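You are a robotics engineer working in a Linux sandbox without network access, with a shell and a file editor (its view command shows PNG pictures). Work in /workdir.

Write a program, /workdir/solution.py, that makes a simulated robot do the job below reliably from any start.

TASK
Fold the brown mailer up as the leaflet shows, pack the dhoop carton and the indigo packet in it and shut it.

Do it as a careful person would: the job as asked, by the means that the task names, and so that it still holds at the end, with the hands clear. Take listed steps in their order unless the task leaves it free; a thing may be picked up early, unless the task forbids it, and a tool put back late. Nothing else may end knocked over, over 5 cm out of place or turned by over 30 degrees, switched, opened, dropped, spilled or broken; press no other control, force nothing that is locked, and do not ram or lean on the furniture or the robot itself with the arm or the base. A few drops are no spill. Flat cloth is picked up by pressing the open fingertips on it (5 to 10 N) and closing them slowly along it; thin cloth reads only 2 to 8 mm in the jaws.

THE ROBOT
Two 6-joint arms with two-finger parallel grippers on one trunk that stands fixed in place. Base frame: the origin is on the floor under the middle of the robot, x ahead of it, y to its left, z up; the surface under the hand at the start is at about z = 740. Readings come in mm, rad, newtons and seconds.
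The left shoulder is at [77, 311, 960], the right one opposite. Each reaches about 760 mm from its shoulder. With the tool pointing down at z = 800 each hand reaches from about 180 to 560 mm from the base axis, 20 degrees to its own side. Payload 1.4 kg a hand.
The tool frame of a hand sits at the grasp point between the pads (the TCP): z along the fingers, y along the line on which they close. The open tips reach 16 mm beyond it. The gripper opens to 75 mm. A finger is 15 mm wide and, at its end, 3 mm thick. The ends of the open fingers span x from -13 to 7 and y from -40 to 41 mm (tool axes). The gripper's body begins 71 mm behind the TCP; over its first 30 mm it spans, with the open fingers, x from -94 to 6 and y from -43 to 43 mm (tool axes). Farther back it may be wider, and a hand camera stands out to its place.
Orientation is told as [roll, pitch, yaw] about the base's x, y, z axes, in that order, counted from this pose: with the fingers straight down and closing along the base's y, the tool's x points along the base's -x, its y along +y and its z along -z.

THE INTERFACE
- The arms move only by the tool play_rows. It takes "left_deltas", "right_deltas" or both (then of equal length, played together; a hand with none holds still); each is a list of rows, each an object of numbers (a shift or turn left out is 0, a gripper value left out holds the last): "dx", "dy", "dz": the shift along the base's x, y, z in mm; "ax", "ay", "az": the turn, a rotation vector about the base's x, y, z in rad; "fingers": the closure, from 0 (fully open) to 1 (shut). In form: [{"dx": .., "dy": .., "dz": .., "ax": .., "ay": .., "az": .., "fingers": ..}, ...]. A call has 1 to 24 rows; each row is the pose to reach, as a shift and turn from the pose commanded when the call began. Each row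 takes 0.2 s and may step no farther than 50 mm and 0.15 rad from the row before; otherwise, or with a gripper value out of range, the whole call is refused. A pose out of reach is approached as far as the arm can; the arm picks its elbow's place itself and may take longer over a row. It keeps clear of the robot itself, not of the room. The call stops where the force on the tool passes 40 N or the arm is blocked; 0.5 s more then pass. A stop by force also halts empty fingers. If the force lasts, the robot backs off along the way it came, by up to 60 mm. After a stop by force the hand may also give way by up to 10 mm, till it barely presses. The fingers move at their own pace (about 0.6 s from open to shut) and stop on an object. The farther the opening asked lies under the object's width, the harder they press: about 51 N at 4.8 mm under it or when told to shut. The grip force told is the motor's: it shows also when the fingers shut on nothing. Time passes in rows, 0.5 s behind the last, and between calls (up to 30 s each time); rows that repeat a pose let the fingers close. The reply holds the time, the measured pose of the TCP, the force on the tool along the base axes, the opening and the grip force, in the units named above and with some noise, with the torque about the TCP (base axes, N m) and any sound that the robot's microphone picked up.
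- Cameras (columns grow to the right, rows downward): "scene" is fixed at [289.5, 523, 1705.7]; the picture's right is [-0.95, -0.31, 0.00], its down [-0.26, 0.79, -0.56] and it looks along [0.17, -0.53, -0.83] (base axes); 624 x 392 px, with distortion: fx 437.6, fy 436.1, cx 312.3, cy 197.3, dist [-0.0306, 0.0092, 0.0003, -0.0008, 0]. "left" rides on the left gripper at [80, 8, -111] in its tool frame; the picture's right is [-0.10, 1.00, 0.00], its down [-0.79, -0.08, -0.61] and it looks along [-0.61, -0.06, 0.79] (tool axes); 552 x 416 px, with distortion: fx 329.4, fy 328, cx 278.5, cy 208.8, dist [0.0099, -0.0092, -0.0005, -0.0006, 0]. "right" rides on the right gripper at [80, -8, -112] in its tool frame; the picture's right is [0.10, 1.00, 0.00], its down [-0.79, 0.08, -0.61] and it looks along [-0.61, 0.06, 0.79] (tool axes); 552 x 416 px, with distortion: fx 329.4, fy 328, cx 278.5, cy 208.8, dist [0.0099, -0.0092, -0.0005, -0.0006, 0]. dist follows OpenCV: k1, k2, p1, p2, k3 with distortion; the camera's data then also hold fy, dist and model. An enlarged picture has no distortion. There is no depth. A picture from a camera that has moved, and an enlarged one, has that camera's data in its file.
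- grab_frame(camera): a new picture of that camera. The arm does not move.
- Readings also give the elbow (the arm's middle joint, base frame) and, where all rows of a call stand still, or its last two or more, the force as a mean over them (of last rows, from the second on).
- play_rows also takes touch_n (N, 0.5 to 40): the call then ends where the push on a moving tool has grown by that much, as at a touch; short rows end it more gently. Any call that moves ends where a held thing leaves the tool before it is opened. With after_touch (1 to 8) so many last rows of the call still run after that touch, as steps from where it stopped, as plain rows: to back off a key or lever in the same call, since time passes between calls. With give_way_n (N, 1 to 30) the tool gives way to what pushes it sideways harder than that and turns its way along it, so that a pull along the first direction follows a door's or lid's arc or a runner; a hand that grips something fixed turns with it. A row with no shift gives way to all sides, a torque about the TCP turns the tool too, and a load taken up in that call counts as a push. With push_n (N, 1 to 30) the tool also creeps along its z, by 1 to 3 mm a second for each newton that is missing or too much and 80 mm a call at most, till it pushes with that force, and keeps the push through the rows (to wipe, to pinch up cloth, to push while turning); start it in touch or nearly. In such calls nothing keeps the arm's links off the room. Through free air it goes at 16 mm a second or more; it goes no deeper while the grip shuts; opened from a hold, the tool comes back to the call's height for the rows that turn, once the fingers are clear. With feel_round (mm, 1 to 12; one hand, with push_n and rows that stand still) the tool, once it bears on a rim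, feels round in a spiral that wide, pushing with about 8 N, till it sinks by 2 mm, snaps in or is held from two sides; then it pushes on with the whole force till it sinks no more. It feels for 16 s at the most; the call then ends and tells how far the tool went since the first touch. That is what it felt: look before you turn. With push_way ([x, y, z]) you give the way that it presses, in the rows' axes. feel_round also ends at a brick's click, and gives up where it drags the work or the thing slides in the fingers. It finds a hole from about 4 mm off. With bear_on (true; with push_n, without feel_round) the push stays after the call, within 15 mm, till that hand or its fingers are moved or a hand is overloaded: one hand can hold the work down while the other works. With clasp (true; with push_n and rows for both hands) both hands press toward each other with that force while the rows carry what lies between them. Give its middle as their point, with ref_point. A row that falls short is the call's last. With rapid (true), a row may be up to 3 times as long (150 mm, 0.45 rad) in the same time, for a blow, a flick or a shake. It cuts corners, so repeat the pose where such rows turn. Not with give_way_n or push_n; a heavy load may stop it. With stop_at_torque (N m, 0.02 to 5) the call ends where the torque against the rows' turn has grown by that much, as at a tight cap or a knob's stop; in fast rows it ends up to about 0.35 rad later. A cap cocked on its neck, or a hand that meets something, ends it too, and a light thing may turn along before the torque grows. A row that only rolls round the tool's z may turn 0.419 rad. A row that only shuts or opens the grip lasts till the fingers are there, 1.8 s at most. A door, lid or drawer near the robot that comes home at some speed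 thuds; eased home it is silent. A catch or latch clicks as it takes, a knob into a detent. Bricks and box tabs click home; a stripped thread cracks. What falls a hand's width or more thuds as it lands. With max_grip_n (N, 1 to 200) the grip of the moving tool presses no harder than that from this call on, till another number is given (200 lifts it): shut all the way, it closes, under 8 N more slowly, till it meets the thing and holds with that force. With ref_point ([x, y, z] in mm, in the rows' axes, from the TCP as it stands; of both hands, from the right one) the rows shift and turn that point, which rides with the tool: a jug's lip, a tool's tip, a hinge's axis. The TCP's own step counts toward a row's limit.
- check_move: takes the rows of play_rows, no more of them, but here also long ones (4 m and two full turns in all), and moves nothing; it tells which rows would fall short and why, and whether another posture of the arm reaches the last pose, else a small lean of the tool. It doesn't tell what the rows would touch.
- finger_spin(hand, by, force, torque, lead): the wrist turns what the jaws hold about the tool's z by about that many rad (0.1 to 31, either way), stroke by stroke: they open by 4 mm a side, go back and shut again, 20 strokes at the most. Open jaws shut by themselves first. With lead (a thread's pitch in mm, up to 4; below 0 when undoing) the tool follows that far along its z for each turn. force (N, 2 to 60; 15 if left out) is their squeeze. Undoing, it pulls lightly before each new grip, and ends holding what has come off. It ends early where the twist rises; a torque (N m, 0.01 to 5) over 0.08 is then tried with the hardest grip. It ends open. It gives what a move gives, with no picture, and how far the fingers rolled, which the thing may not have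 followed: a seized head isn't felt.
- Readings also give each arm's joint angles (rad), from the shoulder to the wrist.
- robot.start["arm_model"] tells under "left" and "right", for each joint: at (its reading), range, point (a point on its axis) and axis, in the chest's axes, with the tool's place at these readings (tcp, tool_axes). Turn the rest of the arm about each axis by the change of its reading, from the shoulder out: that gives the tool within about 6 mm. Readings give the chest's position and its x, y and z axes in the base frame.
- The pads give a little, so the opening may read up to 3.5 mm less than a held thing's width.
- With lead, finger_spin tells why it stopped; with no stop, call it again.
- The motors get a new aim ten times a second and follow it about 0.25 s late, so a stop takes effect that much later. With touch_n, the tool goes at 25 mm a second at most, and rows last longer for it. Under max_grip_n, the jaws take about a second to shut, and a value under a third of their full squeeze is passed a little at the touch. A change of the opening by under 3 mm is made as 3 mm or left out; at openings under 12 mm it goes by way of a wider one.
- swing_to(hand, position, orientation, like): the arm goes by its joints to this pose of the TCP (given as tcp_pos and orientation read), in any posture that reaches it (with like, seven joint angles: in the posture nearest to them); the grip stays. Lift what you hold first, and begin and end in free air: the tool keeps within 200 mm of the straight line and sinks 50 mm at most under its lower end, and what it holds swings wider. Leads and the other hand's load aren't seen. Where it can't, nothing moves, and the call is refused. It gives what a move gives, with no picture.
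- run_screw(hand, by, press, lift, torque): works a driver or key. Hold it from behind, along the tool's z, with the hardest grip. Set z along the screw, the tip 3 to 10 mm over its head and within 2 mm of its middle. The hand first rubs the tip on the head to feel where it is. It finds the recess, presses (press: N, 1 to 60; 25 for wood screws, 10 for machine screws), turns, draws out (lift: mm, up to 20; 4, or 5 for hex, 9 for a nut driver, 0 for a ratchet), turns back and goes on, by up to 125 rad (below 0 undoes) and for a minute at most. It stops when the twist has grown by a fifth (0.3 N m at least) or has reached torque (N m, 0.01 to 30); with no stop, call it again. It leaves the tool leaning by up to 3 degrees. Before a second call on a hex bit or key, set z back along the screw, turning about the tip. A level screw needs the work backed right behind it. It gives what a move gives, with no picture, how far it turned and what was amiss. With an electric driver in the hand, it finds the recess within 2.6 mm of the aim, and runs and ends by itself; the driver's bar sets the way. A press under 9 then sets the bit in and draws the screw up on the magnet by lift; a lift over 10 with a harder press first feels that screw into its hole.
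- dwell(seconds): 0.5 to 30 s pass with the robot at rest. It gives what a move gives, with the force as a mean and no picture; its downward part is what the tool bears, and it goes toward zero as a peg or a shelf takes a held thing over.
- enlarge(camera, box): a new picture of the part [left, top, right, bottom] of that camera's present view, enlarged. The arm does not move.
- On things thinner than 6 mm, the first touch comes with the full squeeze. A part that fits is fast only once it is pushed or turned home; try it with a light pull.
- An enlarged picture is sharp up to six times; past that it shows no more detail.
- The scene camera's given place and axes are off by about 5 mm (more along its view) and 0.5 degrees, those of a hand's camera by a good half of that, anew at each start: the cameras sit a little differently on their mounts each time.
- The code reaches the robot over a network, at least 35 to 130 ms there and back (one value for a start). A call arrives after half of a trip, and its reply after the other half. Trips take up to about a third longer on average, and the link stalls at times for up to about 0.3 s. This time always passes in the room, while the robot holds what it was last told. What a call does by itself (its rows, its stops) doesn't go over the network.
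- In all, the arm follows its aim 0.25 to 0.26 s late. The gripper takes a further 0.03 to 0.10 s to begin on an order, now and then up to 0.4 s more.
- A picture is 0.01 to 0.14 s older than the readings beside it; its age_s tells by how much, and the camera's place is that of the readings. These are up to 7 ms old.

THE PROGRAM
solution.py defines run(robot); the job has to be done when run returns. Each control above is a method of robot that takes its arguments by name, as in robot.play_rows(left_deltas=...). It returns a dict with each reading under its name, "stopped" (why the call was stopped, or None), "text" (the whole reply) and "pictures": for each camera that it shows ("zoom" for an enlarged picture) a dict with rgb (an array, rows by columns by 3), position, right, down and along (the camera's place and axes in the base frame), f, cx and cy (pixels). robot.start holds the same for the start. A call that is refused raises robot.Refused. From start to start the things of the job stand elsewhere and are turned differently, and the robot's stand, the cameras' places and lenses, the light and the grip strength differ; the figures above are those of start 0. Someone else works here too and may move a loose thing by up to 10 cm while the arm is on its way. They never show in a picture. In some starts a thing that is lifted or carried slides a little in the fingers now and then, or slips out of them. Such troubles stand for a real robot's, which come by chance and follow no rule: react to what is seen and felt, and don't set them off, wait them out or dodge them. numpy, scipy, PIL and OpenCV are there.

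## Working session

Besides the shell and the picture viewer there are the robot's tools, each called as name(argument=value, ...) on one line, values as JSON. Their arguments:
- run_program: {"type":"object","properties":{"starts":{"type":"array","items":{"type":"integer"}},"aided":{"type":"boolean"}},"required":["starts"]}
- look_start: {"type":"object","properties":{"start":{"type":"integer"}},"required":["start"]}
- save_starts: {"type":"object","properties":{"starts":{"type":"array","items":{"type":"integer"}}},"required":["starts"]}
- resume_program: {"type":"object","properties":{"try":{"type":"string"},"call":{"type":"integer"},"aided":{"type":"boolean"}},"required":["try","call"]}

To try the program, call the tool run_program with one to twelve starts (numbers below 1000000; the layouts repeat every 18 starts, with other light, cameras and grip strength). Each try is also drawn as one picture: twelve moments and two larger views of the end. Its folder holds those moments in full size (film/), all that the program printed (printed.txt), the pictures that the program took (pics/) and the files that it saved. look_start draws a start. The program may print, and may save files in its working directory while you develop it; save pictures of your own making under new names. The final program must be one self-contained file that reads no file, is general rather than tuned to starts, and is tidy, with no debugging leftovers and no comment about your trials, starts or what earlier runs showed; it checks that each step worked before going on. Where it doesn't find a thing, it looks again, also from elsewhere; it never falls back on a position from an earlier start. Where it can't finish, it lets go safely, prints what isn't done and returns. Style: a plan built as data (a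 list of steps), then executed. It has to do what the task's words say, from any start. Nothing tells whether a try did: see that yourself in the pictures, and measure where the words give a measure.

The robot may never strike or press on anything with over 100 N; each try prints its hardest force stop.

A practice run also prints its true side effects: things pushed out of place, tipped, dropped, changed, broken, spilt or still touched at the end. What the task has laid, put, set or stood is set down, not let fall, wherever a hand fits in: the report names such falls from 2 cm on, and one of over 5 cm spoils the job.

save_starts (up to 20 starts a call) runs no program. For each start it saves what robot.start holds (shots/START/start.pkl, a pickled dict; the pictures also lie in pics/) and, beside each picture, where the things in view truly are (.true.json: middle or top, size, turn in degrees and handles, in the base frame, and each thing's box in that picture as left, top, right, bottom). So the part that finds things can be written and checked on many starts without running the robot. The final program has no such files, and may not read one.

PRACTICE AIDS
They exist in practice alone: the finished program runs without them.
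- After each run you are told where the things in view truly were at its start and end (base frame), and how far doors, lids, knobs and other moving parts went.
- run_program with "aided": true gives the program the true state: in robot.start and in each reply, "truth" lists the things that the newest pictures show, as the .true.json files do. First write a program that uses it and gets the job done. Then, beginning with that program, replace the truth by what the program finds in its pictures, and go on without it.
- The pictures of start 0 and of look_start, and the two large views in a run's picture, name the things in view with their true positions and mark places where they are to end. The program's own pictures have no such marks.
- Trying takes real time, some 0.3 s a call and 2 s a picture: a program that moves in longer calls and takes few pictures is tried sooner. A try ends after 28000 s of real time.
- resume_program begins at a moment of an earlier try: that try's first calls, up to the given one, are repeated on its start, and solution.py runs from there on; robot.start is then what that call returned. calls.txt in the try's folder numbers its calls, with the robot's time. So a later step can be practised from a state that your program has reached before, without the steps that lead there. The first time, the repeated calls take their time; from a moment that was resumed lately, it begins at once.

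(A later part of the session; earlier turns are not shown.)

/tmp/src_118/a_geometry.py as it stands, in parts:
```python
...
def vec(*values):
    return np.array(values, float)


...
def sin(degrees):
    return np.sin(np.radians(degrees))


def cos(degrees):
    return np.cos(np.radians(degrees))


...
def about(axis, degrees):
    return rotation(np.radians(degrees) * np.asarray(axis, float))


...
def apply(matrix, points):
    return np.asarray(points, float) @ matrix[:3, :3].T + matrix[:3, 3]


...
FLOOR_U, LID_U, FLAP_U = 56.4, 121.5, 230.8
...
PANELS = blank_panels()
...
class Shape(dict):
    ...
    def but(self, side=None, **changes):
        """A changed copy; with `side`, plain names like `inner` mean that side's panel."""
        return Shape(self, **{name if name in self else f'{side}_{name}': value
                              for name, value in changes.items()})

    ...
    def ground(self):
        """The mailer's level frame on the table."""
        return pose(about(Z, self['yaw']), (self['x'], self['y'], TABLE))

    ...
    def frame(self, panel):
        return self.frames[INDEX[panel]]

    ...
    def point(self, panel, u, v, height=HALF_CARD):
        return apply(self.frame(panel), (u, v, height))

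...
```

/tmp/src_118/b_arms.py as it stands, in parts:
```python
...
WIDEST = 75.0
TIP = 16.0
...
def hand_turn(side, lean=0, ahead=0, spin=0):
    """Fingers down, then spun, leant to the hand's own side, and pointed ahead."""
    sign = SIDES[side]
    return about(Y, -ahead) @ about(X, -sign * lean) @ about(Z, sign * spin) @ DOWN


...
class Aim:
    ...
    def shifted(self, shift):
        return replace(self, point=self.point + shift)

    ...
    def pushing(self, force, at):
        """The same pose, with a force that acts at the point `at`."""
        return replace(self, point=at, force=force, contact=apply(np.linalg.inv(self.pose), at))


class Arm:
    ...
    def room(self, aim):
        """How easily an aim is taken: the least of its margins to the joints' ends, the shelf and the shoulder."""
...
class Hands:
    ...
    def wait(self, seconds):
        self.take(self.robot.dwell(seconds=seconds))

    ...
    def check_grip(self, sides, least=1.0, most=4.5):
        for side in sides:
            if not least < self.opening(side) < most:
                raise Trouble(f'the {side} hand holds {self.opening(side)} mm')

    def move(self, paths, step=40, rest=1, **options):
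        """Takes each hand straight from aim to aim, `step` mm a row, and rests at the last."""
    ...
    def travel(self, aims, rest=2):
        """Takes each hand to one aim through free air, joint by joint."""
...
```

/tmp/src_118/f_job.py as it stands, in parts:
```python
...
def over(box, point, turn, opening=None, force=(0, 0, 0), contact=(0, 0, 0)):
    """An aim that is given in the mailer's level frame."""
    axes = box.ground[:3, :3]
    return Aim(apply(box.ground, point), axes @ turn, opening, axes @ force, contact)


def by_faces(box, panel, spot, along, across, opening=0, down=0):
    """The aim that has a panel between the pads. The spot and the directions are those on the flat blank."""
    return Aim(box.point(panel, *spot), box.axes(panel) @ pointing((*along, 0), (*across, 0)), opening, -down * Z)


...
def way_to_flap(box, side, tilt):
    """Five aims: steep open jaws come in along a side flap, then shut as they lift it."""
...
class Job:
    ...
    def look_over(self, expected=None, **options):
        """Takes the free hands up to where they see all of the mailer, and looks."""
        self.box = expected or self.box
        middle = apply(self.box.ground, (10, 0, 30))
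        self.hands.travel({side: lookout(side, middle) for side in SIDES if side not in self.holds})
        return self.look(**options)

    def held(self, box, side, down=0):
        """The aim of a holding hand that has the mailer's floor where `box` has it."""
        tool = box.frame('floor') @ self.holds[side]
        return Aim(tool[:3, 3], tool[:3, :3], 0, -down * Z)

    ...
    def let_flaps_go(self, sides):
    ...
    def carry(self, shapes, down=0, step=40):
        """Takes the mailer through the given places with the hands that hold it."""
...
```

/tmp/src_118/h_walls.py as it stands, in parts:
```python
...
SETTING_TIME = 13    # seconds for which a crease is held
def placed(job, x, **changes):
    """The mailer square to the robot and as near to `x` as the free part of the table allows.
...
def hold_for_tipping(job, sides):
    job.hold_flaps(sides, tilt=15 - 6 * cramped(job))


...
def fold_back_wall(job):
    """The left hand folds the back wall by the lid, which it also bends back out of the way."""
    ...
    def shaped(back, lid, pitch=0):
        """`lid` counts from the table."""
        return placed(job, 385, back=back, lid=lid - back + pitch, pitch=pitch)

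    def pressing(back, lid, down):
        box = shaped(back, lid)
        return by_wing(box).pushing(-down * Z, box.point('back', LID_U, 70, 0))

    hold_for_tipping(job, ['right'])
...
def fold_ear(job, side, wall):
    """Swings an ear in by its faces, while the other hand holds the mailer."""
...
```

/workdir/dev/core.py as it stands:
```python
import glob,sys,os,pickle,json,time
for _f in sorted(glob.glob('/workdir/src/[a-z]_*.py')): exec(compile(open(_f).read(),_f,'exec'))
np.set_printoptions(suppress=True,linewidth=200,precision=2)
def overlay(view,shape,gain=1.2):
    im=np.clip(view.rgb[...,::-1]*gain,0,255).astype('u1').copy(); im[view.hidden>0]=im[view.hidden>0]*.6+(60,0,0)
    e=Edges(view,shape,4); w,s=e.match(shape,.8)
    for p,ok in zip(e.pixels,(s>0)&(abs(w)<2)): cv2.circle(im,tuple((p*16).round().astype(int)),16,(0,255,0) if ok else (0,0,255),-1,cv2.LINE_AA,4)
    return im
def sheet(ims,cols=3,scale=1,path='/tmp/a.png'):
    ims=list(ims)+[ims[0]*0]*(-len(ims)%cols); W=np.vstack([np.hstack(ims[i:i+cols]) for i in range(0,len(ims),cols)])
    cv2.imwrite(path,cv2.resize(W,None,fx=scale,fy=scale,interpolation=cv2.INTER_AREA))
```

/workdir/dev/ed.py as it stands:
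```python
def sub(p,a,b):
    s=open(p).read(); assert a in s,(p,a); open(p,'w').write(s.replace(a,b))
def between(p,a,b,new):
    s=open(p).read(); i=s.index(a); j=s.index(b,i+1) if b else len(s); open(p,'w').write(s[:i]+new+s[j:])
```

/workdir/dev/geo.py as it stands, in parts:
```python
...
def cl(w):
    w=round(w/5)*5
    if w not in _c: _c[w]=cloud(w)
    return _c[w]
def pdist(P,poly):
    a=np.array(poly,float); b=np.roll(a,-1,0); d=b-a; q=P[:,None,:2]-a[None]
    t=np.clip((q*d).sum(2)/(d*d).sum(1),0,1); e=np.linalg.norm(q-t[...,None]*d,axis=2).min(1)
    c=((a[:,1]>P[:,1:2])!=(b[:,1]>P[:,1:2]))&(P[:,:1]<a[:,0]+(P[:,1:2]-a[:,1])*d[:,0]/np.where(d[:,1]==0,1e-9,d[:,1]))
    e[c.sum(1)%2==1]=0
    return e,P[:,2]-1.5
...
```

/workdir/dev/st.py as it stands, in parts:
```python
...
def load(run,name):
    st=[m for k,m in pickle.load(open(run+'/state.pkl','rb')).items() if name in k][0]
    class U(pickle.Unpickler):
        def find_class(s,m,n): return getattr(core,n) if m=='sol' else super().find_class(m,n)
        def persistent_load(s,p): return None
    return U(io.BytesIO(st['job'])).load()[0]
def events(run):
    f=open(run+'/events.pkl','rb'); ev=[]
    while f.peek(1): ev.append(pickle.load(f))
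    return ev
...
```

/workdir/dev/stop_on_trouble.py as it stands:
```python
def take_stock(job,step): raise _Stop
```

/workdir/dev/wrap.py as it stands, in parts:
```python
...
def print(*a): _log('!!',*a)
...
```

```bash
cd /workdir && cat src/a_geometry.py; sed -n 1,200p dev/dry2.py
```

```text
"""Fold the brown mailer, pack the dhoop carton and the indigo packet in it, and shut it.

The hand cameras are first calibrated on the flat blank. From then on a hinged model of the mailer is
fitted to their pictures between the moves, and every move is laid out on that model. Card springs back
by about two fifths, so each crease is folded well past its final angle and held there for a while.

Lengths are in mm, forces in N and angles in degrees (joint angles in rad).
"""
import re
from contextlib import suppress
from copy import copy
from dataclasses import dataclass, replace
from functools import cached_property, partial
from itertools import combinations_with_replacement, product
from typing import Callable

import cv2
import numpy as np
from scipy.optimize import least_squares
from scipy.spatial.transform import Rotation

TABLE = 740.0
SIDES = {'left': 1, 'right': -1}
OTHER = {'left': 'right', 'right': 'left'}


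class Trouble(Exception):
    """Something did not go as it should; the step is begun anew."""


# ---------------------------------------------------------------------------------------------------
# Vectors and poses
# ---------------------------------------------------------------------------------------------------

def vec(*values):
    return np.array(values, float)


X, Y, Z = np.eye(3)


def sin(degrees):
    return np.sin(np.radians(degrees))


def cos(degrees):
    return np.cos(np.radians(degrees))


def rotation(vector):
    return cv2.Rodrigues(np.array(vector, float))[0]


def rotation_vector(turn):
    return Rotation.from_matrix(turn).as_rotvec()


def about(axis, degrees):
    return rotation(np.radians(degrees) * np.asarray(axis, float))


def pose(turn=np.eye(3), point=(0, 0, 0)):
    matrix = np.eye(4)
    matrix[:3, :3], matrix[:3, 3] = turn, point
    return matrix


def swing(turn, centre):
    """The pose that turns things about `centre`."""
    return pose(turn, centre - turn @ centre)


def apply(matrix, points):
    return np.asarray(points, float) @ matrix[:3, :3].T + matrix[:3, 3]


def difference(target, source):
    """Shift and rotation vector, in base axes, that take one pose to another."""
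    return np.r_[target[:3, 3] - source[:3, 3], rotation_vector(target[:3, :3] @ source[:3, :3].T)]


def nudged(source, twist):
    return pose(rotation(twist[3:]) @ source[:3, :3], source[:3, 3] + twist[:3])


def corners(*spans):
    return np.array(list(product(*spans)), float)


# ---------------------------------------------------------------------------------------------------
# The mailer. Its own axes start at the middle of its floor: u toward the lid, v to the left.
# ---------------------------------------------------------------------------------------------------

HALF_CARD = 1.5
FLOOR_U, LID_U, FLAP_U = 56.4, 121.5, 230.8
EAR_V, WING_V, OUTER_V, TOP_V, INNER_V, END_V = 90.0, 82.2, 93.3, 158.4, 165.1, 226.5


@dataclass
class Panel:
    parent: str
    crease: tuple
    outward: tuple
    outline: list


def blank_panels():
    def whole(half):
        return half + [(u, -v) for u, v in reversed(half) if v]

    panels = {
        'floor': Panel('', (0, 0), (0, 0), whole([(-FLOOR_U, OUTER_V), (FLOOR_U, OUTER_V)])),
        'front': Panel('floor', (-FLOOR_U, 0), (-1, 0), whole(
            [(-111, 0), (-113, 6), (-117, 9.5), (-121.4, 10.5), (-121.4, EAR_V), (-FLOOR_U, EAR_V)])),
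        'back': Panel('floor', (FLOOR_U, 0), (1, 0), whole([(FLOOR_U, EAR_V), (LID_U, EAR_V)])),
        'lid': Panel('back', (LID_U, 0), (1, 0), whole([(LID_U, WING_V), (FLAP_U, WING_V)])),
        'flap': Panel('lid', (FLAP_U, 0), (1, 0), whole(
            [(FLAP_U, 77), (266, 77), (274.5, 75.3), (281.5, 70.6), (286.3, 63.5), (288, 55)])),
    }
    ear = [(119.4, EAR_V), (117.5, 117), (103.5, 141.5), (63, 141.5), (59.3, 137.5), (59.3, EAR_V)]
    wing = [(123.5, WING_V), (125, 91), (129, 101), (135.5, 110), (144, 118.5), (155, 127.5),
            (169.5, 137.5), (203.5, 137.5), (222.8, WING_V)]
    for side, sign in SIDES.items():
        for name, parent, outline in (
                ('front_ear', 'front', [(-u, v) for u, v in ear]),
                ('back_ear', 'back', ear),
                ('wing', 'lid', wing),
                ('outer', 'floor', [(-57.5, OUTER_V), (-57.5, TOP_V), (57.5, TOP_V), (57.5, OUTER_V)]),
                ('top', f'{side}_outer', [(-53.3, TOP_V), (-53.1, INNER_V), (53.1, INNER_V), (53.3, TOP_V)]),
                ('inner', f'{side}_top', [(-53.1, INNER_V), (-50.5, END_V), (50.5, END_V), (53.1, INNER_V)])):
            panels[f'{side}_{name}'] = Panel(parent, (0, sign * outline[0][1]), (0, sign),
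                                             [(u, sign * v) for u, v in outline])
    return panels


PANELS = blank_panels()
INDEX = {name: index for index, name in enumerate(PANELS)}
CREASES = list(PANELS)[1:]
PLACE = ['x', 'y', 'z', 'yaw', 'pitch', 'roll']


class Shape(dict):
    """Where the mailer lies and how far each panel is folded up from its parent.

    A pitch above 0 lifts the front about the back crease, one below 0 the back about the front crease.
    """

    @classmethod
    def flat(cls, **place):
        return cls(dict.fromkeys(PLACE + CREASES, 0.0), **place)

    def but(self, side=None, **changes):
        """A changed copy; with `side`, plain names like `inner` mean that side's panel."""
        return Shape(self, **{name if name in self else f'{side}_{name}': value
                              for name, value in changes.items()})

    @cached_property
    def ground(self):
        """The mailer's level frame on the table."""
        return pose(about(Z, self['yaw']), (self['x'], self['y'], TABLE))

    @cached_property
    def frames(self):
        """For each panel, the pose that takes points of the flat blank to the base frame."""
        pivot = vec(FLOOR_U * np.sign(self['pitch']), 0, HALF_CARD)
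        frames = [self.ground @ pose(about(X, self['roll']), self['z'] * Z) @ swing(about(Y, self['pitch']), pivot)]
        for name in CREASES:
            panel = PANELS[name]
            turn = about((panel.outward[1], -panel.outward[0], 0), self[name])
            frames.append(frames[INDEX[panel.parent]] @ swing(turn, vec(*panel.crease, HALF_CARD)))
        return np.array(frames)

    def frame(self, panel):
        return self.frames[INDEX[panel]]

    def axes(self, panel):
        return self.frame(panel)[:3, :3]

    def point(self, panel, u, v, height=HALF_CARD):
        return apply(self.frame(panel), (u, v, height))

    def outline(self):
        return np.array([self.point(name, u, v) for name, panel in PANELS.items() for u, v in panel.outline])


"""dry run of solution.py (dev build) with a perfect robot: python3 dev/dry2.py 5 7 ..."""
import sys,os,json,pickle,numpy as np
sys.path.insert(0,'/workdir/dev'); import geo
np.set_printoptions(suppress=True,linewidth=200,precision=0)
def one(n,verbose):
    st=pickle.load(open(f'/workdir/shots/{n}/start.pkl','rb')); T={}
    for c in('scene','left','right'):
        for t in json.load(open(f'/workdir/shots/{n}/pics/000_{c}.true.json'))['things']: T[t['name']]=t
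    g={'__name__':'solx'}; exec(compile(open('/workdir/solution.py').read(),'solution.py','exec'),g); G=type('G',(),{k:staticmethod(v) if callable(v) and not isinstance(v,type) else v for k,v in g.items() if not k.startswith('__')})
    m=T['brown mailer']; blank=G.Shape.flat(x=m['centre'][0],y=m['centre'][1],yaw=m['yaw']+90); out={}; low=[]; ext=[-1e9]
    class Fake:
        Refused=ValueError; dry=True
        def __init__(s):
            s.start=st; s.r=dict(st,text='',stopped=None); s.A={h:G.Arm(h,st) for h in G.SIDES}; s.K={h:geo.Kin(st['arm_model'][h],geo.A(0,0,960.2)) for h in s.A}
            s.q={h:a.home for h,a in s.A.items()}; s.c={h:a.tool for h,a in s.A.items()}; s.step=''; s.job=None; s.w={h:75 for h in s.A}; s.free=False; s.n=0
        def place(s,job):
            s.r=dict(job.hands.readings,text=''); s.c=dict(job.hands.commanded); s.q={h:job.hands.joints(h) for h in s.A}; s.w={h:job.hands.opening(h) for h in s.A}
        def note(s,k,v,info=''):
            if 'hits' in k and '-h' not in sys.argv: return
            key=(s.step,g['_where']().split('/')[-1] if verbose else '',k)
            if key not in out or v<out[key][0]: out[key]=(v,info,s.n)
        def play_rows(s,**k):
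            tr_={}; s.n+=1; H=[h for h in s.A if h+'_deltas' in k]; base=dict(s.c); s.r=dict(s.r,text='heard: click, click' if 'side wall' in s.step else ''); job=s.job
            for i in range(len(k[H[0]+'_deltas'])):
                for h in H:
                    d=k[h+'_deltas'][i]; a=s.A[h]; P=G.nudged(base[h],np.array([d[x] for x in('dx','dy','dz','ax','ay','az')])); df=G.difference(P,s.c[h]); s.c[h]=P
                    assert np.linalg.norm(df[:3])<50 and np.linalg.norm(df[3:])<.15
                    q0=s.q[h]; s.q[h],e=a.inverse(P,s.q[h]); tr_.setdefault(h,[]).append(np.degrees(np.r_[s.q[h],abs(s.q[h]-q0).max()])); s.r[h+'_tcp_pos']=P[:3,3]; s.r[h+'_orientation']=geo.to_rpy(P[:3,:3]); s.r[h+'_joint angles']=np.insert(s.q[h],2,0)
                    if 'fingers' in d: s.w[h]=s.r[h+'_width']=75*(1-d['fingers'])
                    if e>1: s.note('IK '+h[0],-e)
                    mm=np.degrees(np.minimum(s.q[h]-a.low,a.high-s.q[h]))
                    if mm.min()<3: s.note('lim %sj%d'%(h[0],mm.argmin()+1),mm.min())
                    C=G.apply(a.forward(s.q[h]+a.offsets),geo.cl(s.w[h])[0]); far=job.room[1] if job.room else blank.outline()[:,0].max()
                    if (v:=(far+15+.68*(C[:,2]-740)-C[:,0])[C[:,2]<1010].min(initial=99))<10: s.note('leaflet '+h[0],v)
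                    if job.room: low.append((s.step,C[C[:,2]<768]))
                    if s.free and '-h' in sys.argv:
                        if (v:=C[:,2].min()-740)<28: s.note('low '+h[0],v)
                        box=job.box if job.room else blank
                        for nm,p in G.PANELS.items():
                            e_,z=geo.pdist(G.apply(np.linalg.inv(box.frame(nm)),C),p.outline)
                            if (v:=np.hypot(e_,z).min()-1.5)<20: s.note(f'{h[0]} hits {nm}',v)
                (a,ra,ga),(c,rc,gc)=[geo.spheres(s.K[h],s.q[h]) for h in s.K]; D=np.linalg.norm(a[:,None]-c[None],axis=2)-ra[:,None]-rc[None]
                if D.min()<15: i,j=np.unravel_index(D.argmin(),D.shape); s.note('arms',D.min(),f'{ga[i]}/{gc[j]}')
                for h,a,r in(('l',a,ra),('r',c,rc)):
                    d=np.stack([a[:,0]-164,np.maximum(a[:,2]-862,781-a[:,2])],1); v=(np.linalg.norm(np.maximum(d,0),axis=1)+np.minimum(d.max(1),0)-r).min()
                    if v<8: s.note('shelf '+h,v)
            if any(a[2:] in s.step for a in sys.argv if a.startswith('j=')): print(s.n,s.step[:9],*[f'{h[0]} j4 {t[:,3].min():.0f}..{t[:,3].max():.0f} j5 {t[:,4].min():.0f}..{t[:,4].max():.0f} j6 {t[:,5].min():.0f}..{t[:,5].max():.0f} d{t[:,6].max():.0f}' for h,t in((h,np.array(t)) for h,t in tr_.items())])
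            return s.r
        def dwell(s,**k): s.n+=1; return s.r
    f=Fake(); tr=G.Hands.travel
    def travel(s,*a,**k): f.free=True; tr(s,*a,**k); f.free=False
    def look(job,expected=None,*a,**k): job.box=expected or job.box
    G.Hands.travel=travel; G._Job0.look=look; G.Hands.check_grip=lambda *a,**k:None
    g['sight_blank']=lambda job,side,b:G.Sighting(side,0,0,blank,0); g['solve_calibration']=lambda arms,mounts,S:(arms,mounts,blank,np.zeros(len(S)))
    if os.path.exists('/workdir/dev/dryitems.py'): exec(open('/workdir/dev/dryitems.py').read(),dict(locals(),np=np))
    g['print']=lambda *a:out.update({(f.step,'',' '.join(map(str,a))[:90]):(0,'',0)})
    d=f'/tmp/dry{n}'; os.makedirs(d,exist_ok=True); os.chdir(d); open('log.txt','w'); g['run'](f)
    L=open('log.txt').read(); txt=f'--- {n}: {f.n} calls '+(L[L.index('CRASH'):].split('\n')[0] if 'CRASH' in L else ''); last=None
    for (step,wh,k),(v,info,c) in out.items():
        txt+=('' if step==last else '\n  '+step+':')+f' [{wh+" "*bool(wh)}{k} {v:.0f}{" "*bool(info)}{info}{f" @{c}"*verbose}]'; last=step
    pickle.dump((low,f.job.room,f.job.lane),open('low.pkl','wb'))
    return txt
if __name__=='__main__':
    from multiprocessing import Pool
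    N=[int(a) for a in sys.argv[1:] if a.isdigit()] or range(18)
    for t in Pool(2).starmap(one,[(n,'-v' in sys.argv) for n in N],1): print(t)
```

```bash
cd /workdir && cp -r src /tmp/src_120 && cat > /tmp/t2.py <<'E'
import sys; sys.path.insert(0,'/workdir/dev')
from st import *
import geo
job=load('/workdir/runs/118_start137','fold up the back wall')
box=job.box.but(x=375,y=job.lane,yaw=0)
h=job.hands
def by_wing(box, opening=0, back=0):
    return by_faces(box, 'left_wing', (180, 104 + back), (-cos(62), -sin(62)), (-1, 0), opening)
R=job.held(box,'right').pose
print(np.round(job.holds['right'],2))
for B,lid in [(76,84),(84,90),(90,98),(100,108),(105,113),(84,120),(95,123),(105,125),(60,105),(45,90)]:
    b=box.but(back=B,lid=lid-B); out=[]
    for w,P in((2,R),(38,way_to_flap(b.but(right_inner=34),'right',9)[2].pose),(38,way_to_flap(b.but(right_inner=34),'right',9)[1].pose)):
        C=apply(P,geo.cl(w)[0])
        o=[]
        for nm in('right_wing','right_back_ear','lid','flap'):
            e,z=geo.pdist(apply(np.linalg.inv(b.frame(nm)),C),PANELS[nm].outline); o.append(np.hypot(e,z).min().round())
        out.append(o)
    print(B,lid,np.array(out).astype(int).tolist(),'room',[round(h.arms['left'].room(by_wing(b.but(x=x)))) for x in(355,370,385)])
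for B,lid in [(120,123),(132,130),(141,132),(141,70),(90,70)]:
    b=box.but(back=B,lid=lid-B); print(B,lid,'room',[round(h.arms['left'].room(by_wing(b.but(x=x)))) for x in(355,370,385)])
E
python3 /tmp/t2.py
```

```text
[[  -1.    -0.     0.2    0. ]
 [   0.1    0.9    0.4 -182.2]
 [  -0.1    0.4   -0.9   39.9]
 [   0.     0.     0.     1. ]]
76 84 [[38, 55, 93, 106], [53, 57, 106, 131], [93, 93, 146, 159]] room [28, 28, 28]
84 90 [[37, 51, 92, 106], [52, 52, 104, 132], [91, 90, 143, 159]] room [30, 30, 30]
90 98 [[36, 48, 91, 106], [51, 49, 103, 132], [89, 87, 140, 158]] room [33, 33, 32]
100 108 [[34, 44, 89, 104], [49, 45, 101, 129], [88, 83, 137, 155]] room [37, 37, 36]
105 113 [[34, 43, 88, 102], [48, 44, 100, 126], [87, 81, 135, 153]] room [32, 35, 38]
84 120 [[34, 51, 90, 100], [49, 52, 103, 124], [88, 90, 141, 152]] room [31, 35, 38]
95 123 [[33, 46, 88, 99], [48, 47, 102, 123], [87, 85, 138, 151]] room [26, 29, 33]
105 125 [[32, 43, 88, 98], [47, 44, 100, 121], [86, 81, 135, 150]] room [22, 25, 29]
60 105 [[37, 64, 92, 102], [52, 63, 106, 126], [92, 99, 147, 156]] room [35, 34, 34]
45 90 [[46, 65, 96, 104], [58, 64, 112, 125], [98, 101, 152, 159]] room [29, 29, 29]
120 123 room [20, 23, 26]
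132 130 room [13, 16, 19]
141 132 room [11, 14, 17]
141 70 room [24, 24, 24]
90 70 room [24, 24, 24]
```

```bash
cd /workdir && python3 - <<'E'
import sys; sys.path.insert(0,'dev')
from ed import *
p='src/h_walls.py'
between(p,'def fold_back_wall(job):','def fold_ear(job','''def fold_back_wall(job):
    """The left hand folds the back wall by the lid, which it also bends back out of the way. The lid's crease
    would give first, so it is kept near its rest till the wall leans in and can be pressed down."""
    hands = job.hands

    def by_wing(box, opening=0, back=0):
        aim = by_faces(box, 'left_wing', (180, 104 + back), (-cos(62), -sin(62)), (-1, 0), opening)
        if opening:     # open jaws come in steeper than the lid stands, to keep the wrist off the table
            aim.turn = about(box.ground[:3, 1], min(0, box['back'] + box['lid'] - box['pitch'] - 77)) @ aim.turn
        return aim

    def shaped(back, lid, pitch=0):
        """`lid` counts from the table."""
        return job.box.but(back=back, lid=lid - back + pitch, pitch=pitch)

    def raised(back, pitch=0):
        return shaped(back, np.clip(back - pitch + max(0, bent) + 3, 68, 123), pitch)

    def pressing(box, down):
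        return by_wing(box).pushing(-down * Z, box.point('back', LID_U, 70, 0))

    hold_for_tipping(job, ['right'])
    job.carry([placed(job, 385)], step=12)
    job.look_over()
    resting, bent = job.box['back'], job.box['lid']
    tip = min(0, resting + bent - 68)
    hands.travel({'left': over(job.box, (0, 220, 220), hand_turn('left', 30, 0, -40), 71, contact=(0, 0, TIP))})
    job.carry([job.box.but(pitch=pitch) for pitch in (tip / 2, tip)], down=1, step=20)
    hands.move({'left': [by_wing(job.box, 71, back=62), by_wing(job.box, 71)]})
    hands.move({'left': [by_wing(job.box)]})
    hands.check_grip(['left'])
    shapes = [raised(resting + (72 - resting) * share, tip * (1 - share)) for share in np.linspace(0, 1, 4)]
    shapes += [raised(back) for back in (85, 100, 115)]
    hands.move({'left': [pressing(box, down) for box, down in zip(shapes, (0.5, 0.5, 0.5, 0.5, 2, 4, 5))],
                'right': [job.held(box, 'right', 1) for box in shapes]})
    job.box = shapes[-1]
    job.let_flaps_go(['right'])
    hands.move({'left': [pressing(shaped(back, lid), down) for back, lid, down in (
        (132, 130, 6), (141, 132, 9), (141, 120, 14), (141, 105, 15), (141, 88, 15), (141, 70, 15))]}, step=15)
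    hands.wait(SETTING_TIME)
    hands.move({'left': [pressing(shaped(back, lid), down)
                         for back, lid, down in ((141, 85, 8), (120, 75, 3), (100, 70, 1), (90, 70, 0))]})
    clear = by_wing(shaped(90, 70), WIDEST, back=70)
    hands.move({'left': [by_wing(shaped(90, 70), WIDEST)] * 2 + [clear, clear.shifted(vec(-50, 25, 70))]}, step=20)
    job.look_over(shaped(80, 44).but(left_back_ear=-8, right_back_ear=-8), others=[shaped(30, 75)])


''')
E
cat dev/ed.py; cat dev/split.py; sed -n '/^def fold_back_wall/,/^def fold_ear/p' src/h_walls.py | tail -8; ./b "runs/118_start137:fold up the back wall" spy=2 stop=ear +dev/stop_on_trouble.py +dev/split.py
```

```text
def sub(p,a,b):
    s=open(p).read(); assert a in s,(p,a); open(p,'w').write(s.replace(a,b))
def between(p,a,b,new):
    s=open(p).read(); i=s.index(a); j=s.index(b,i+1) if b else len(s); open(p,'w').write(s[:i]+new+s[j:])

_play1=Hands.play
def _split(s,stations,step,rest,**k):
    if OPT.get('in','') not in _where() or _REPLAY: return _play1(s,stations,step,rest,**k)
    n=len(next(iter(stations.values())))
    for i in range(n):
        try: _play1(s,{h:p[i:i+1] for h,p in stations.items()},step,rest if i==n-1 else 0,**k)
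        finally:
            if OPT.get('joints'): _log('      j',*[np.degrees(s.joints(h)).round().astype(int) for h in stations])
Hands.play=_split
    hands.move({'left': [pressing(shaped(back, lid), down)
                         for back, lid, down in ((141, 85, 8), (120, 75, 3), (100, 70, 1), (90, 70, 0))]})
    clear = by_wing(shaped(90, 70), WIDEST, back=70)
    hands.move({'left': [by_wing(shaped(90, 70), WIDEST)] * 2 + [clear, clear.shifted(vec(-50, 25, 70))]}, step=20)
    job.look_over(shaped(80, 44).but(left_back_ear=-8, right_back_ear=-8), others=[shaped(30, 75)])


def fold_ear(job, side, wall):
resume runs/118_start137 104 fold up the back wall
```

resume_program(try="runs/118_start137", call=104, aided=true)

```text
start 137: the program ran to its end; ended at 229 s after 55 calls; force stops 0; side effects: order box left dust is still touched; picture: runs/121_start137/film.png
truly, at the start (base frame, mm): brown mailer middle [275.0, -99.0, 741.0], turned -75.0 degrees; dhoop carton middle [391.0, 204.0, 749.0], turned -109.0 degrees; brown mailer inside top [278.0, -98.0, 743.0], turned -75.0 degrees; indigo packet middle [533.0, -332.0, 751.0], turned 0.0 degrees; brown mailer left outer wall middle [241.0, 22.0, 741.0], turned to -0.0 degrees (shut 90.0, open 0.0); brown mailer left wall top middle [232.0, 57.0, 741.0], turned to 0.0 degrees (shut 90.0, open 0.0); brown mailer left back ear middle [329.0, 35.0, 741.0], turned to 0.0 degrees (shut 90.0, open 0.0); brown mailer left inner wall middle [222.0, 91.0, 741.0], turned to 0.0 degrees (shut 90.0, open 0.0); brown mailer left front ear middle [160.0, -11.0, 741.0], turned to -0.0 degrees (shut 90.0, open 0.0); brown mailer back wall middle [361.0, -75.0, 741.0], turned to -0.0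 degrees (shut 90.0, open 0.0); brown mailer left lid wing middle [417.0, 50.0, 741.0], turned to 0.0 degrees (shut 90.0, open 0.0); brown mailer front wall middle [189.0, -123.0, 741.0], turned to 0.0 degrees (shut 90.0, open 0.0); brown mailer lid middle [445.0, -52.0, 741.0], turned to -0.0 degrees (shut 90.0, open 0.0); brown mailer right back ear middle [389.0, -187.0, 741.0], turned to 0.0 degrees (shut 90.0, open 0.0); brown mailer right outer wall middle [308.0, -221.0, 741.0], turned to -0.0 degrees (shut 90.0, open 0.0); brown mailer tuck flap middle [525.0, -30.0, 741.0], turned to -0.0 degrees (shut 90.0, open 0.0)
truly, at the end (base frame, mm): brown mailer middle [354.0, -52.0, 743.0], turned -95.0 degrees; dhoop carton middle [480.0, 202.0, 749.0], turned -109.0 degrees; brown mailer inside top [358.0, -52.0, 744.0], turned -95.0 degrees; indigo packet middle [533.0, -332.0, 751.0], turned 0.0 degrees; brown mailer left lid wing middle [352.0, 55.0, 844.0], turned to 4.8 degrees (shut 90.0, open 0.0); brown mailer right inner wall middle [339.0, -242.0, 762.0], turned to 33.0 degrees (shut 90.0, open 0.0); brown mailer left front ear middle [301.0, 68.0, 772.0], turned to -1.0 degrees (shut 90.0, open 0.0); brown mailer left back ear middle [403.0, 60.0, 770.0], turned to -0.7 degrees (shut 90.0, open 0.0); brown mailer lid middle [345.0, -51.0, 845.0], turned to 0.1 degrees (shut 90.0, open 0.0); brown mailer left outer wall middle [364.0, 74.0, 743.0], turned to 0.3 degrees (shut 90.0, open 0.0); brown mailer right wall top middle [341.0, -213.0, 743.0], turned to 2.7 degrees (shut 90.0, open 0.0); brown mailer left wall top middle [367.0, 110.0, 743.0], turned to 2.1 degrees (shut 90.0, open 0.0); brown mailer right back ear middle [385.0, -169.0,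 770.0], turned to -0.7 degrees (shut 90.0, open 0.0); brown mailer left inner wall middle [369.0, 139.0, 761.0], turned to 31.7 degrees (shut 90.0, open 0.0); brown mailer tuck flap middle [300.0, -47.0, 915.0], turned to 0.0 degrees (shut 90.0, open 0.0); brown mailer front wall middle [292.0, -47.0, 773.0], turned to 81.9 degrees (shut 90.0, open 0.0)
truly, parts that move: brown mailer left outer wall turns from 90 (shut) to 0 (open) degrees: -0 at the start, -0 to 0.9 on the way, 0.3 at the end; brown mailer left wall top turns from 90 (shut) to 0 (open) degrees: 0 at the start, 0 to 2.1 on the way, 2.1 at the end; brown mailer left back ear turns from 90 (shut) to 0 (open) degrees: 0 at the start, -2 to 0.2 on the way, -0.7 at the end; brown mailer left inner wall turns from 90 (shut) to 0 (open) degrees: 0 at the start, 0 to 31.7 on the way, 31.7 at the end; brown mailer left front ear turns from 90 (shut) to 0 (open) degrees: -0 at the start, -1 to -0 on the way, -1 at the end; brown mailer back wall turns from 90 (shut) to 0 (open) degrees: -0 at the start, -0 to 136.6 on the way, 136.6 at the end; brown mailer left lid wing turns from 90 (shut) to 0 (open) degrees: 0 at the start, -2.4 to 5.1 on the way, 4.8 at the end; brown mailer front wall turns from 90 (shut) to 0 (open) degrees: 0 at the start, 0 to 82.8 on the way, 81.9 at the end
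```

```bash
cd /workdir && cat runs/121_start137/log.txt | cut -c1-220
```

```text
== fold up the back wall call 104 t=195 real 0
   spy  370,-49,0 y0.8 p0 r0 F=83 B=28 lt=2 li=32 rt=8 ri=56
   spy  370,-48,0 y0.7 p0 r0 F=83 B=28 lt=2 li=32 rt=8 ri=56
   spy  370,-48,-0 y0.8 p0 r0 F=83 B=28 lt=2 li=32 rt=8 ri=56
   spy  370,-48,-0 y0.8 p0 r-0 F=83 B=28 lt=2 li=32 rt=8 ri=56
   spy  370,-48,-0 y0.8 p0 r-0 F=83 B=28 lt=2 li=32 rt=9 ri=56
 look 116 fold_back_wall q0.73 n300 err[1.8 2.1 0.0] 370,-48,-0 y0.8 p0 r-0 F=83 B=28 lt=2 li=32(+3) rt=9(-9) ri=56(+9)
   spy  371,-48,0 y0.8 p0 r0 F=83 B=28 lt=2 li=32 rt=9 ri=56
   spy  371,-48,0 y0.8 p0 r0 F=83 B=28 lt=2 li=32 rt=9 ri=56
   spy  371,-48,-0 y0.7 p0 r0 F=83 B=28 lt=2 li=32 rt=9 ri=56
   spy  371,-48,-1 y0.7 p-0 r-0 F=83 B=28 lt=2 li=32 rt=9 ri=56
   spy  371,-48,0 y0.5 p-19 r-0 F=82 B=28 lt=2 li=32 rt=7 ri=59
   spy  375,-42,0 y0.5 p-40 r0 F=82 B=28 lt=2 li=32 rt=4 ri=60
   spy  375,-42,1 y0.5 p-40 r-0 lt=2 li=32 rt=4 ri=60
   spy  376,-42,1 y0.5 p-40 r0 B=28 rt=4 ri=59
   spy  375,-42,1 y0.5 p-40 r0 B=30 rt=4 ri=59
   spy  375,-43,1 y0.2 p-40 r-1 B=31 ro=-2 rt=6 ri=59
   spy  370,-42,1 y1.5 p-27 r0 B=42 L=4 rt=7 ri=57
   spy  366,-42,1 y2.2 p-13 r1 B=54 L=6 rt=8 ri=57
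   spy  363,-42,2 y3.3 p-0 r1 B=64 L=10 lw=-2 ro=2 rt=8 ri=56
   spy  363,-42,0 y3.0 p-0 r0 B=75 L=11 lw=-2 rt=8 ri=56
   spy  363,-43,1 y2.9 p0 r-0 B=90 L=12 rt=9 ri=56
   spy  363,-43,1 y3.0 p-0 r-1 L=15 ro=-2 rt=9 ri=57
   spy  363,-43,1 y2.8 p0 r-1 L=15 lt=2 rt=3 ri=33
   spy  363,-43,1 y2.8 p-0 r-1 B=101 L=15 lt=2 li=32 rt=3 ri=33
   spy  363,-43,1 y2.7 p-0 r-1 B=102 L=15 lt=2 li=32 rt=3 ri=33
   spy  364,-45,0 y-1.1 p-0 r-0 F=82 B=130 lw=2 lt=2 li=32 rt=3 ri=33
   spy  364,-45,0 y-1.0 p0 r-0 F=82 B=137 L=-6 lbe=-2 lw=2 lt=2 li=32 rt=3 ri=33
  >> 159 fold_back_wall/play_once stopped in row 3 (left hand): the arm was blocked; the commanded pose is now the measured one
!! fold up the back wall: stopped in row 3 (left hand): the arm was blocked; the commanded pose is now the measured one
stopped
end real 79
```

```bash
cd /workdir && ./ev 121_start137 140 162 l | cut -c1-200; python3 - <<'E'
import sys; sys.path.insert(0,'dev')
from st import *
for run,cs in(('runs/121_start137',range(150,162)),('runs/120_start119',range(118,130))):
  for c,k,v in events(run):
    if c in cs and k=='play_rows': print(c,np.degrees(v['left_joint angles']).round().astype(int),np.round(v['left_orientation'],2),np.round(v['left_tcp_pos']),np.round(v['left_wrist_torque'],2))
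E
```

```text
151 [ 24  15   0 146 -36  45 -55] [ 0.82 -0.94 -2.24] [376.  58. 857.] [0.22 0.05 0.19]
153 [ 24  15   0 146 -36  45 -55] [ 0.82 -0.94 -2.24] [376.  58. 857.] [0.14 0.05 0.2 ]
155 [ 29  23   0 159 -66  50 -58] [ 1.07 -0.79 -2.45] [343.  54. 836.] [-0.01 -0.17 -0.04]
157 [ 30  27   0 161 -73  52 -59] [ 1.08 -0.77 -2.46] [335.  55. 827.] [ 0.04 -0.38  0.09]
159 [ 27  19   0 154 -55  45 -56] [ 1.01 -0.88 -2.44] [351.  47. 849.] [-0.08 -0.11 -0.08]
119 [ 16  39   0  93  26  29 -57] [-0.27 -1.09 -1.34] [464.  54. 865.] [0.01 0.12 0.01]
121 [ 25  19   0 147 -44  44 -60] [ 0.97 -0.86 -2.4 ] [379.  52. 852.] [0.07 0.04 0.02]
123 [ 17  39   0 100  27  27 -56] [-0.57 -1.01 -1.1 ] [413.  52. 838.] [-0.35  0.06 -0.03]
127 [ 15  46   0  80  45  26 -57] [-0.69 -0.98 -0.97] [458.  54. 866.] [ 0.03  0.07 -0.01]
129 [  3  29   0  91  66  27 -83] [-0.47 -1.05 -1.16] [414. 150. 931.] [ 0.02 -0.05  0.01]Traceback (most recent call last):
  File "/workdir/./ev", line 8, in <module>
    print(c,'t%.1f'%v['clock'],*[f"{h[0]} {np.round(v[h+'_tcp_pos']).astype(int).tolist()} F{np.round(v[h+'_ft_force']).astype(int).tolist()} w{v[h+'_width']} g{v[h+'_grip_force']:.0f}".replace(', ',',') for h in sys.argv[4:] or('left','right')],(v['stopped'] or '')[:60])
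                                                    ~^^^^^^^^^^^^^^
KeyError: 'l_tcp_pos'
```

View /workdir/runs/121_start137/film.png

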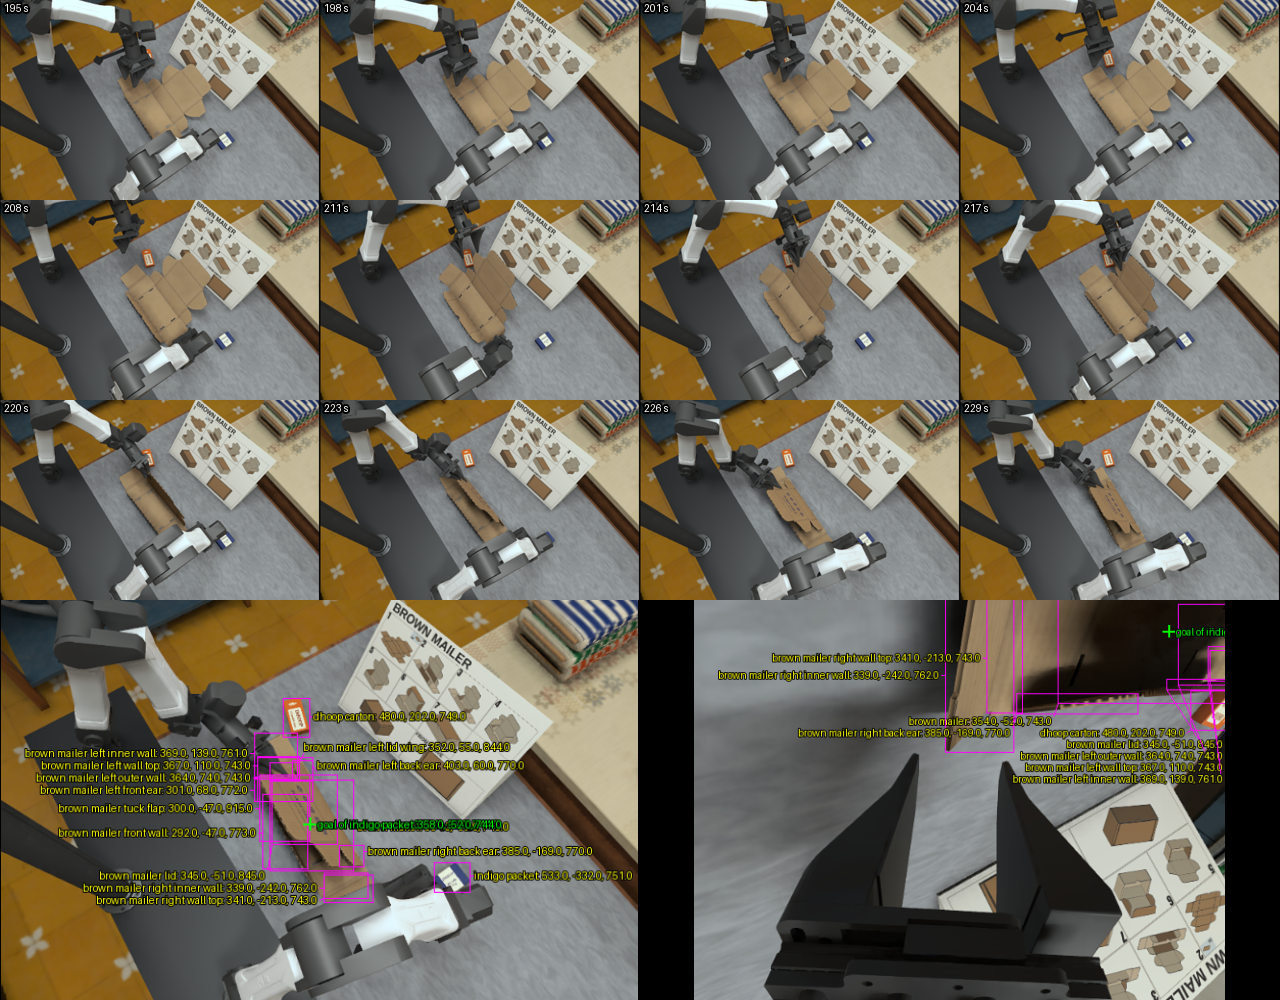

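```bash
cd /workdir && python3 - <<'E'
import sys; sys.path.insert(0,'dev')
from ed import *
p='src/h_walls.py'
sub(p,'''        return job.box.but(back=back, lid=lid - back + pitch, pitch=pitch)
''','''        return placed(job, 385, back=back, lid=lid - back + pitch, pitch=pitch)

    def ahead(box):
        """The mailer trails the hand that holds it, the more so as the other one pulls at the lid."""
        return box.but(x=box['x'] + 13)
''')
sub(p,'''    job.carry([placed(job, 385)], step=12)
    job.look_over()
    resting, bent = job.box['back'], job.box['lid']
    tip = min(0, resting + bent - 68)
    hands.travel({'left': over(job.box, (0, 220, 220), hand_turn('left', 30, 0, -40), 71, contact=(0, 0, TIP))})
    job.carry([job.box.but(pitch=pitch) for pitch in (tip / 2, tip)], down=1, step=20)
''','''    resting, bent = job.box['back'], job.box['lid']
    tip = min(0, resting + bent - 68)
    job.carry([ahead(placed(job, 385))], step=12)
    hands.travel({'left': over(job.box, (-13, 220, 220), hand_turn('left', 30, 0, -40), 71, contact=(0, 0, TIP))})
    job.carry([placed(job, 390, pitch=pitch) for pitch in (tip / 2, tip)], down=1, step=20)
''')
sub(p,"'right': [job.held(box, 'right', 1) for box in shapes]})\n    job.box = shapes[-1]\n    job.let_flaps_go(['right'])\n    hands.move({'left': [pressing(","'right': [job.held(ahead(box), 'right', 1) for box in shapes]})\n    job.box = shapes[-1]\n    job.let_flaps_go(['right'])\n    hands.move({'left': [pressing(")
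E
./b "runs/118_start137:fold up the back wall" spy=2 stop=ear +dev/stop_on_trouble.py
```

```text
resume runs/118_start137 104 fold up the back wall
```

resume_program(try="runs/118_start137", call=104, aided=true)

```text
start 137: the program ran to its end; ended at 240 s after 28 calls; force stops 0; side effects: none; picture: runs/122_start137/film.png
truly, at the start (base frame, mm): brown mailer middle [275.0, -99.0, 741.0], turned -75.0 degrees; dhoop carton middle [391.0, 204.0, 749.0], turned -109.0 degrees; brown mailer inside top [278.0, -98.0, 743.0], turned -75.0 degrees; indigo packet middle [533.0, -332.0, 751.0], turned 0.0 degrees; brown mailer left outer wall middle [241.0, 22.0, 741.0], turned to -0.0 degrees (shut 90.0, open 0.0); brown mailer left wall top middle [232.0, 57.0, 741.0], turned to 0.0 degrees (shut 90.0, open 0.0); brown mailer left back ear middle [329.0, 35.0, 741.0], turned to 0.0 degrees (shut 90.0, open 0.0); brown mailer left inner wall middle [222.0, 91.0, 741.0], turned to 0.0 degrees (shut 90.0, open 0.0); brown mailer left front ear middle [160.0, -11.0, 741.0], turned to -0.0 degrees (shut 90.0, open 0.0); brown mailer back wall middle [361.0, -75.0, 741.0], turned to -0.0 degrees (shut 90.0, open 0.0); brown mailer left lid wing middle [417.0, 50.0, 741.0], turned to 0.0 degrees (shut 90.0, open 0.0); brown mailer front wall middle [189.0, -123.0, 741.0], turned to 0.0 degrees (shut 90.0, open 0.0); brown mailer lid middle [445.0, -52.0, 741.0], turned to -0.0 degrees (shut 90.0, open 0.0); brown mailer right back ear middle [389.0, -187.0, 741.0], turned to 0.0 degrees (shut 90.0, open 0.0); brown mailer right outer wall middle [308.0, -221.0, 741.0], turned to -0.0 degrees (shut 90.0, open 0.0); brown mailer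 tuck flap middle [525.0, -30.0, 741.0], turned to -0.0 degrees (shut 90.0, open 0.0)
truly, at the end (base frame, mm): brown mailer middle [388.0, -45.0, 741.0], turned -89.0 degrees; dhoop carton middle [480.0, 202.0, 749.0], turned -109.0 degrees; brown mailer inside top [392.0, -45.0, 743.0], turned -89.0 degrees; indigo packet middle [533.0, -332.0, 751.0], turned 0.0 degrees; brown mailer right lid wing middle [497.0, -149.0, 844.0], turned to 0.9 degrees (shut 90.0, open 0.0); brown mailer left lid wing middle [494.0, 63.0, 844.0], turned to 0.3 degrees (shut 90.0, open 0.0); brown mailer right front ear middle [328.0, -161.0, 772.0], turned to -1.0 degrees (shut 90.0, open 0.0); brown mailer left front ear middle [325.0, 69.0, 772.0], turned to -1.0 degrees (shut 90.0, open 0.0); brown mailer lid middle [496.0, -43.0, 844.0], turned to -35.0 degrees (shut 90.0, open 0.0); brown mailer right back ear middle [455.0, -159.0, 772.0], turned to -6.8 degrees (shut 90.0, open 0.0); brown mailer left back ear middle [451.0, 71.0, 772.0], turned to -6.8 degrees (shut 90.0, open 0.0); brown mailer front wall middle [327.0, -46.0, 773.0], turned to 81.9 degrees (shut 90.0, open 0.0); brown mailer right outer wall middle [390.0, -171.0, 742.0], turned to 0.0 degrees (shut 90.0, open 0.0); brown mailer right inner wall middle [391.0, -236.0, 760.0], turned to 32.3 degrees (shut 90.0, open 0.0); brown mailer left outer wall middle [386.0, 81.0, 742.0], turned to 0.5 degrees (shut 90.0, open 0.0); brown mailer left inner wall middle [385.0, 146.0, 760.0], turned to 31.6 degrees (shut 90.0, open 0.0)
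truly, parts that move: brown mailer left outer wall turns from 90 (shut) to 0 (open) degrees: -0 at the start, -0 to 1.6 on the way, 0.5 at the end; brown mailer left wall top turns from 90 (shut) to 0 (open) degrees: 0 at the start, 0 to 2.1 on the way, 2 at the end; brown mailer left back ear turns from 90 (shut) to 0 (open) degrees: 0 at the start, -18.8 to 0.2 on the way, -6.8 at the end; brown mailer left inner wall turns from 90 (shut) to 0 (open) degrees: 0 at the start, 0 to 31.7 on the way, 31.6 at the end; brown mailer left front ear turns from 90 (shut) to 0 (open) degrees: -0 at the start, -1 to -0 on the way, -1 at the end; brown mailer back wall turns from 90 (shut) to 0 (open) degrees: -0 at the start, -0 to 144.5 on the way, 101.5 at the end; brown mailer left lid wing turns from 90 (shut) to 0 (open) degrees: 0 at the start, -1.2 to 0.3 on the way, 0.3 at the end; brown mailer front wall turns from 90 (shut) to 0 (open) degrees: 0 at the start, 0 to 82.8 on the way, 81.9 at the end
```

```bash
cd /workdir && cat $(ls -d runs/*|tail -1)/log.txt | cut -c1-220
```

```text
== fold up the back wall call 104 t=195 real 0
   spy  384,-48,0 y0.5 p0 r-0 F=83 B=28 lt=2 li=32 rt=8 ri=56
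   spy  384,-48,-0 y0.5 p0 r-0 F=83 B=28 lt=2 li=32 rt=8 ri=56
   spy  389,-45,1 y-0.2 p-38 r-0 F=82 B=28 lt=2 li=32 rt=4 ri=60
   spy  389,-45,1 y-0.1 p-38 r-0 B=28 rt=4 ri=59
   spy  389,-44,1 y0.2 p-38 r0 B=32 rt=5 ri=59
   spy  381,-46,2 y3.1 p1 r-1 L=20 lo=2 ro=-4 rt=9 ri=58
   spy  382,-46,2 y2.9 p-0 r-1 L=19 rt=3 ri=33
   spy  382,-46,2 y2.9 p0 r-1 B=99 L=19 lt=2 li=32 rt=2 ri=32
   spy  382,-49,-0 y-1.3 p0 r0 B=142 L=-70 lbe=-12 lt=2 li=32 rt=2 ri=32
   spy wait 383,-49,-0 y-1.3 p0 r0 B=144 L=-73 lbe=-19 lt=2 li=32 rt=2 ri=32
   spy  388,-46,0 y-0.6 p0 r-0 B=102 L=-32 lbe=-7 lt=2 rbe=-7 rt=2 ri=32
   spy  388,-45,-0 y1.0 p0 r-0 lbe=-7 lt=2 li=32 rbe=-7 rt=2 ri=32
   spy  388,-45,-1 y1.0 p0 r0 F=82 L=-35 lbe=-7 li=32 rbe=-7 ri=32
 look 132 fold_back_wall q0.88 n671 err[-0.7 -1.6 -0.3] 388,-45,-1 y1.0 p0 r0 F=82 L=-35 lbe=-7 li=32(+9) rbe=-7 ri=32(+4)
stopped
end real 91
```

```bash
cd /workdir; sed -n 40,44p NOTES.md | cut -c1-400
```

```text
(no output)
```

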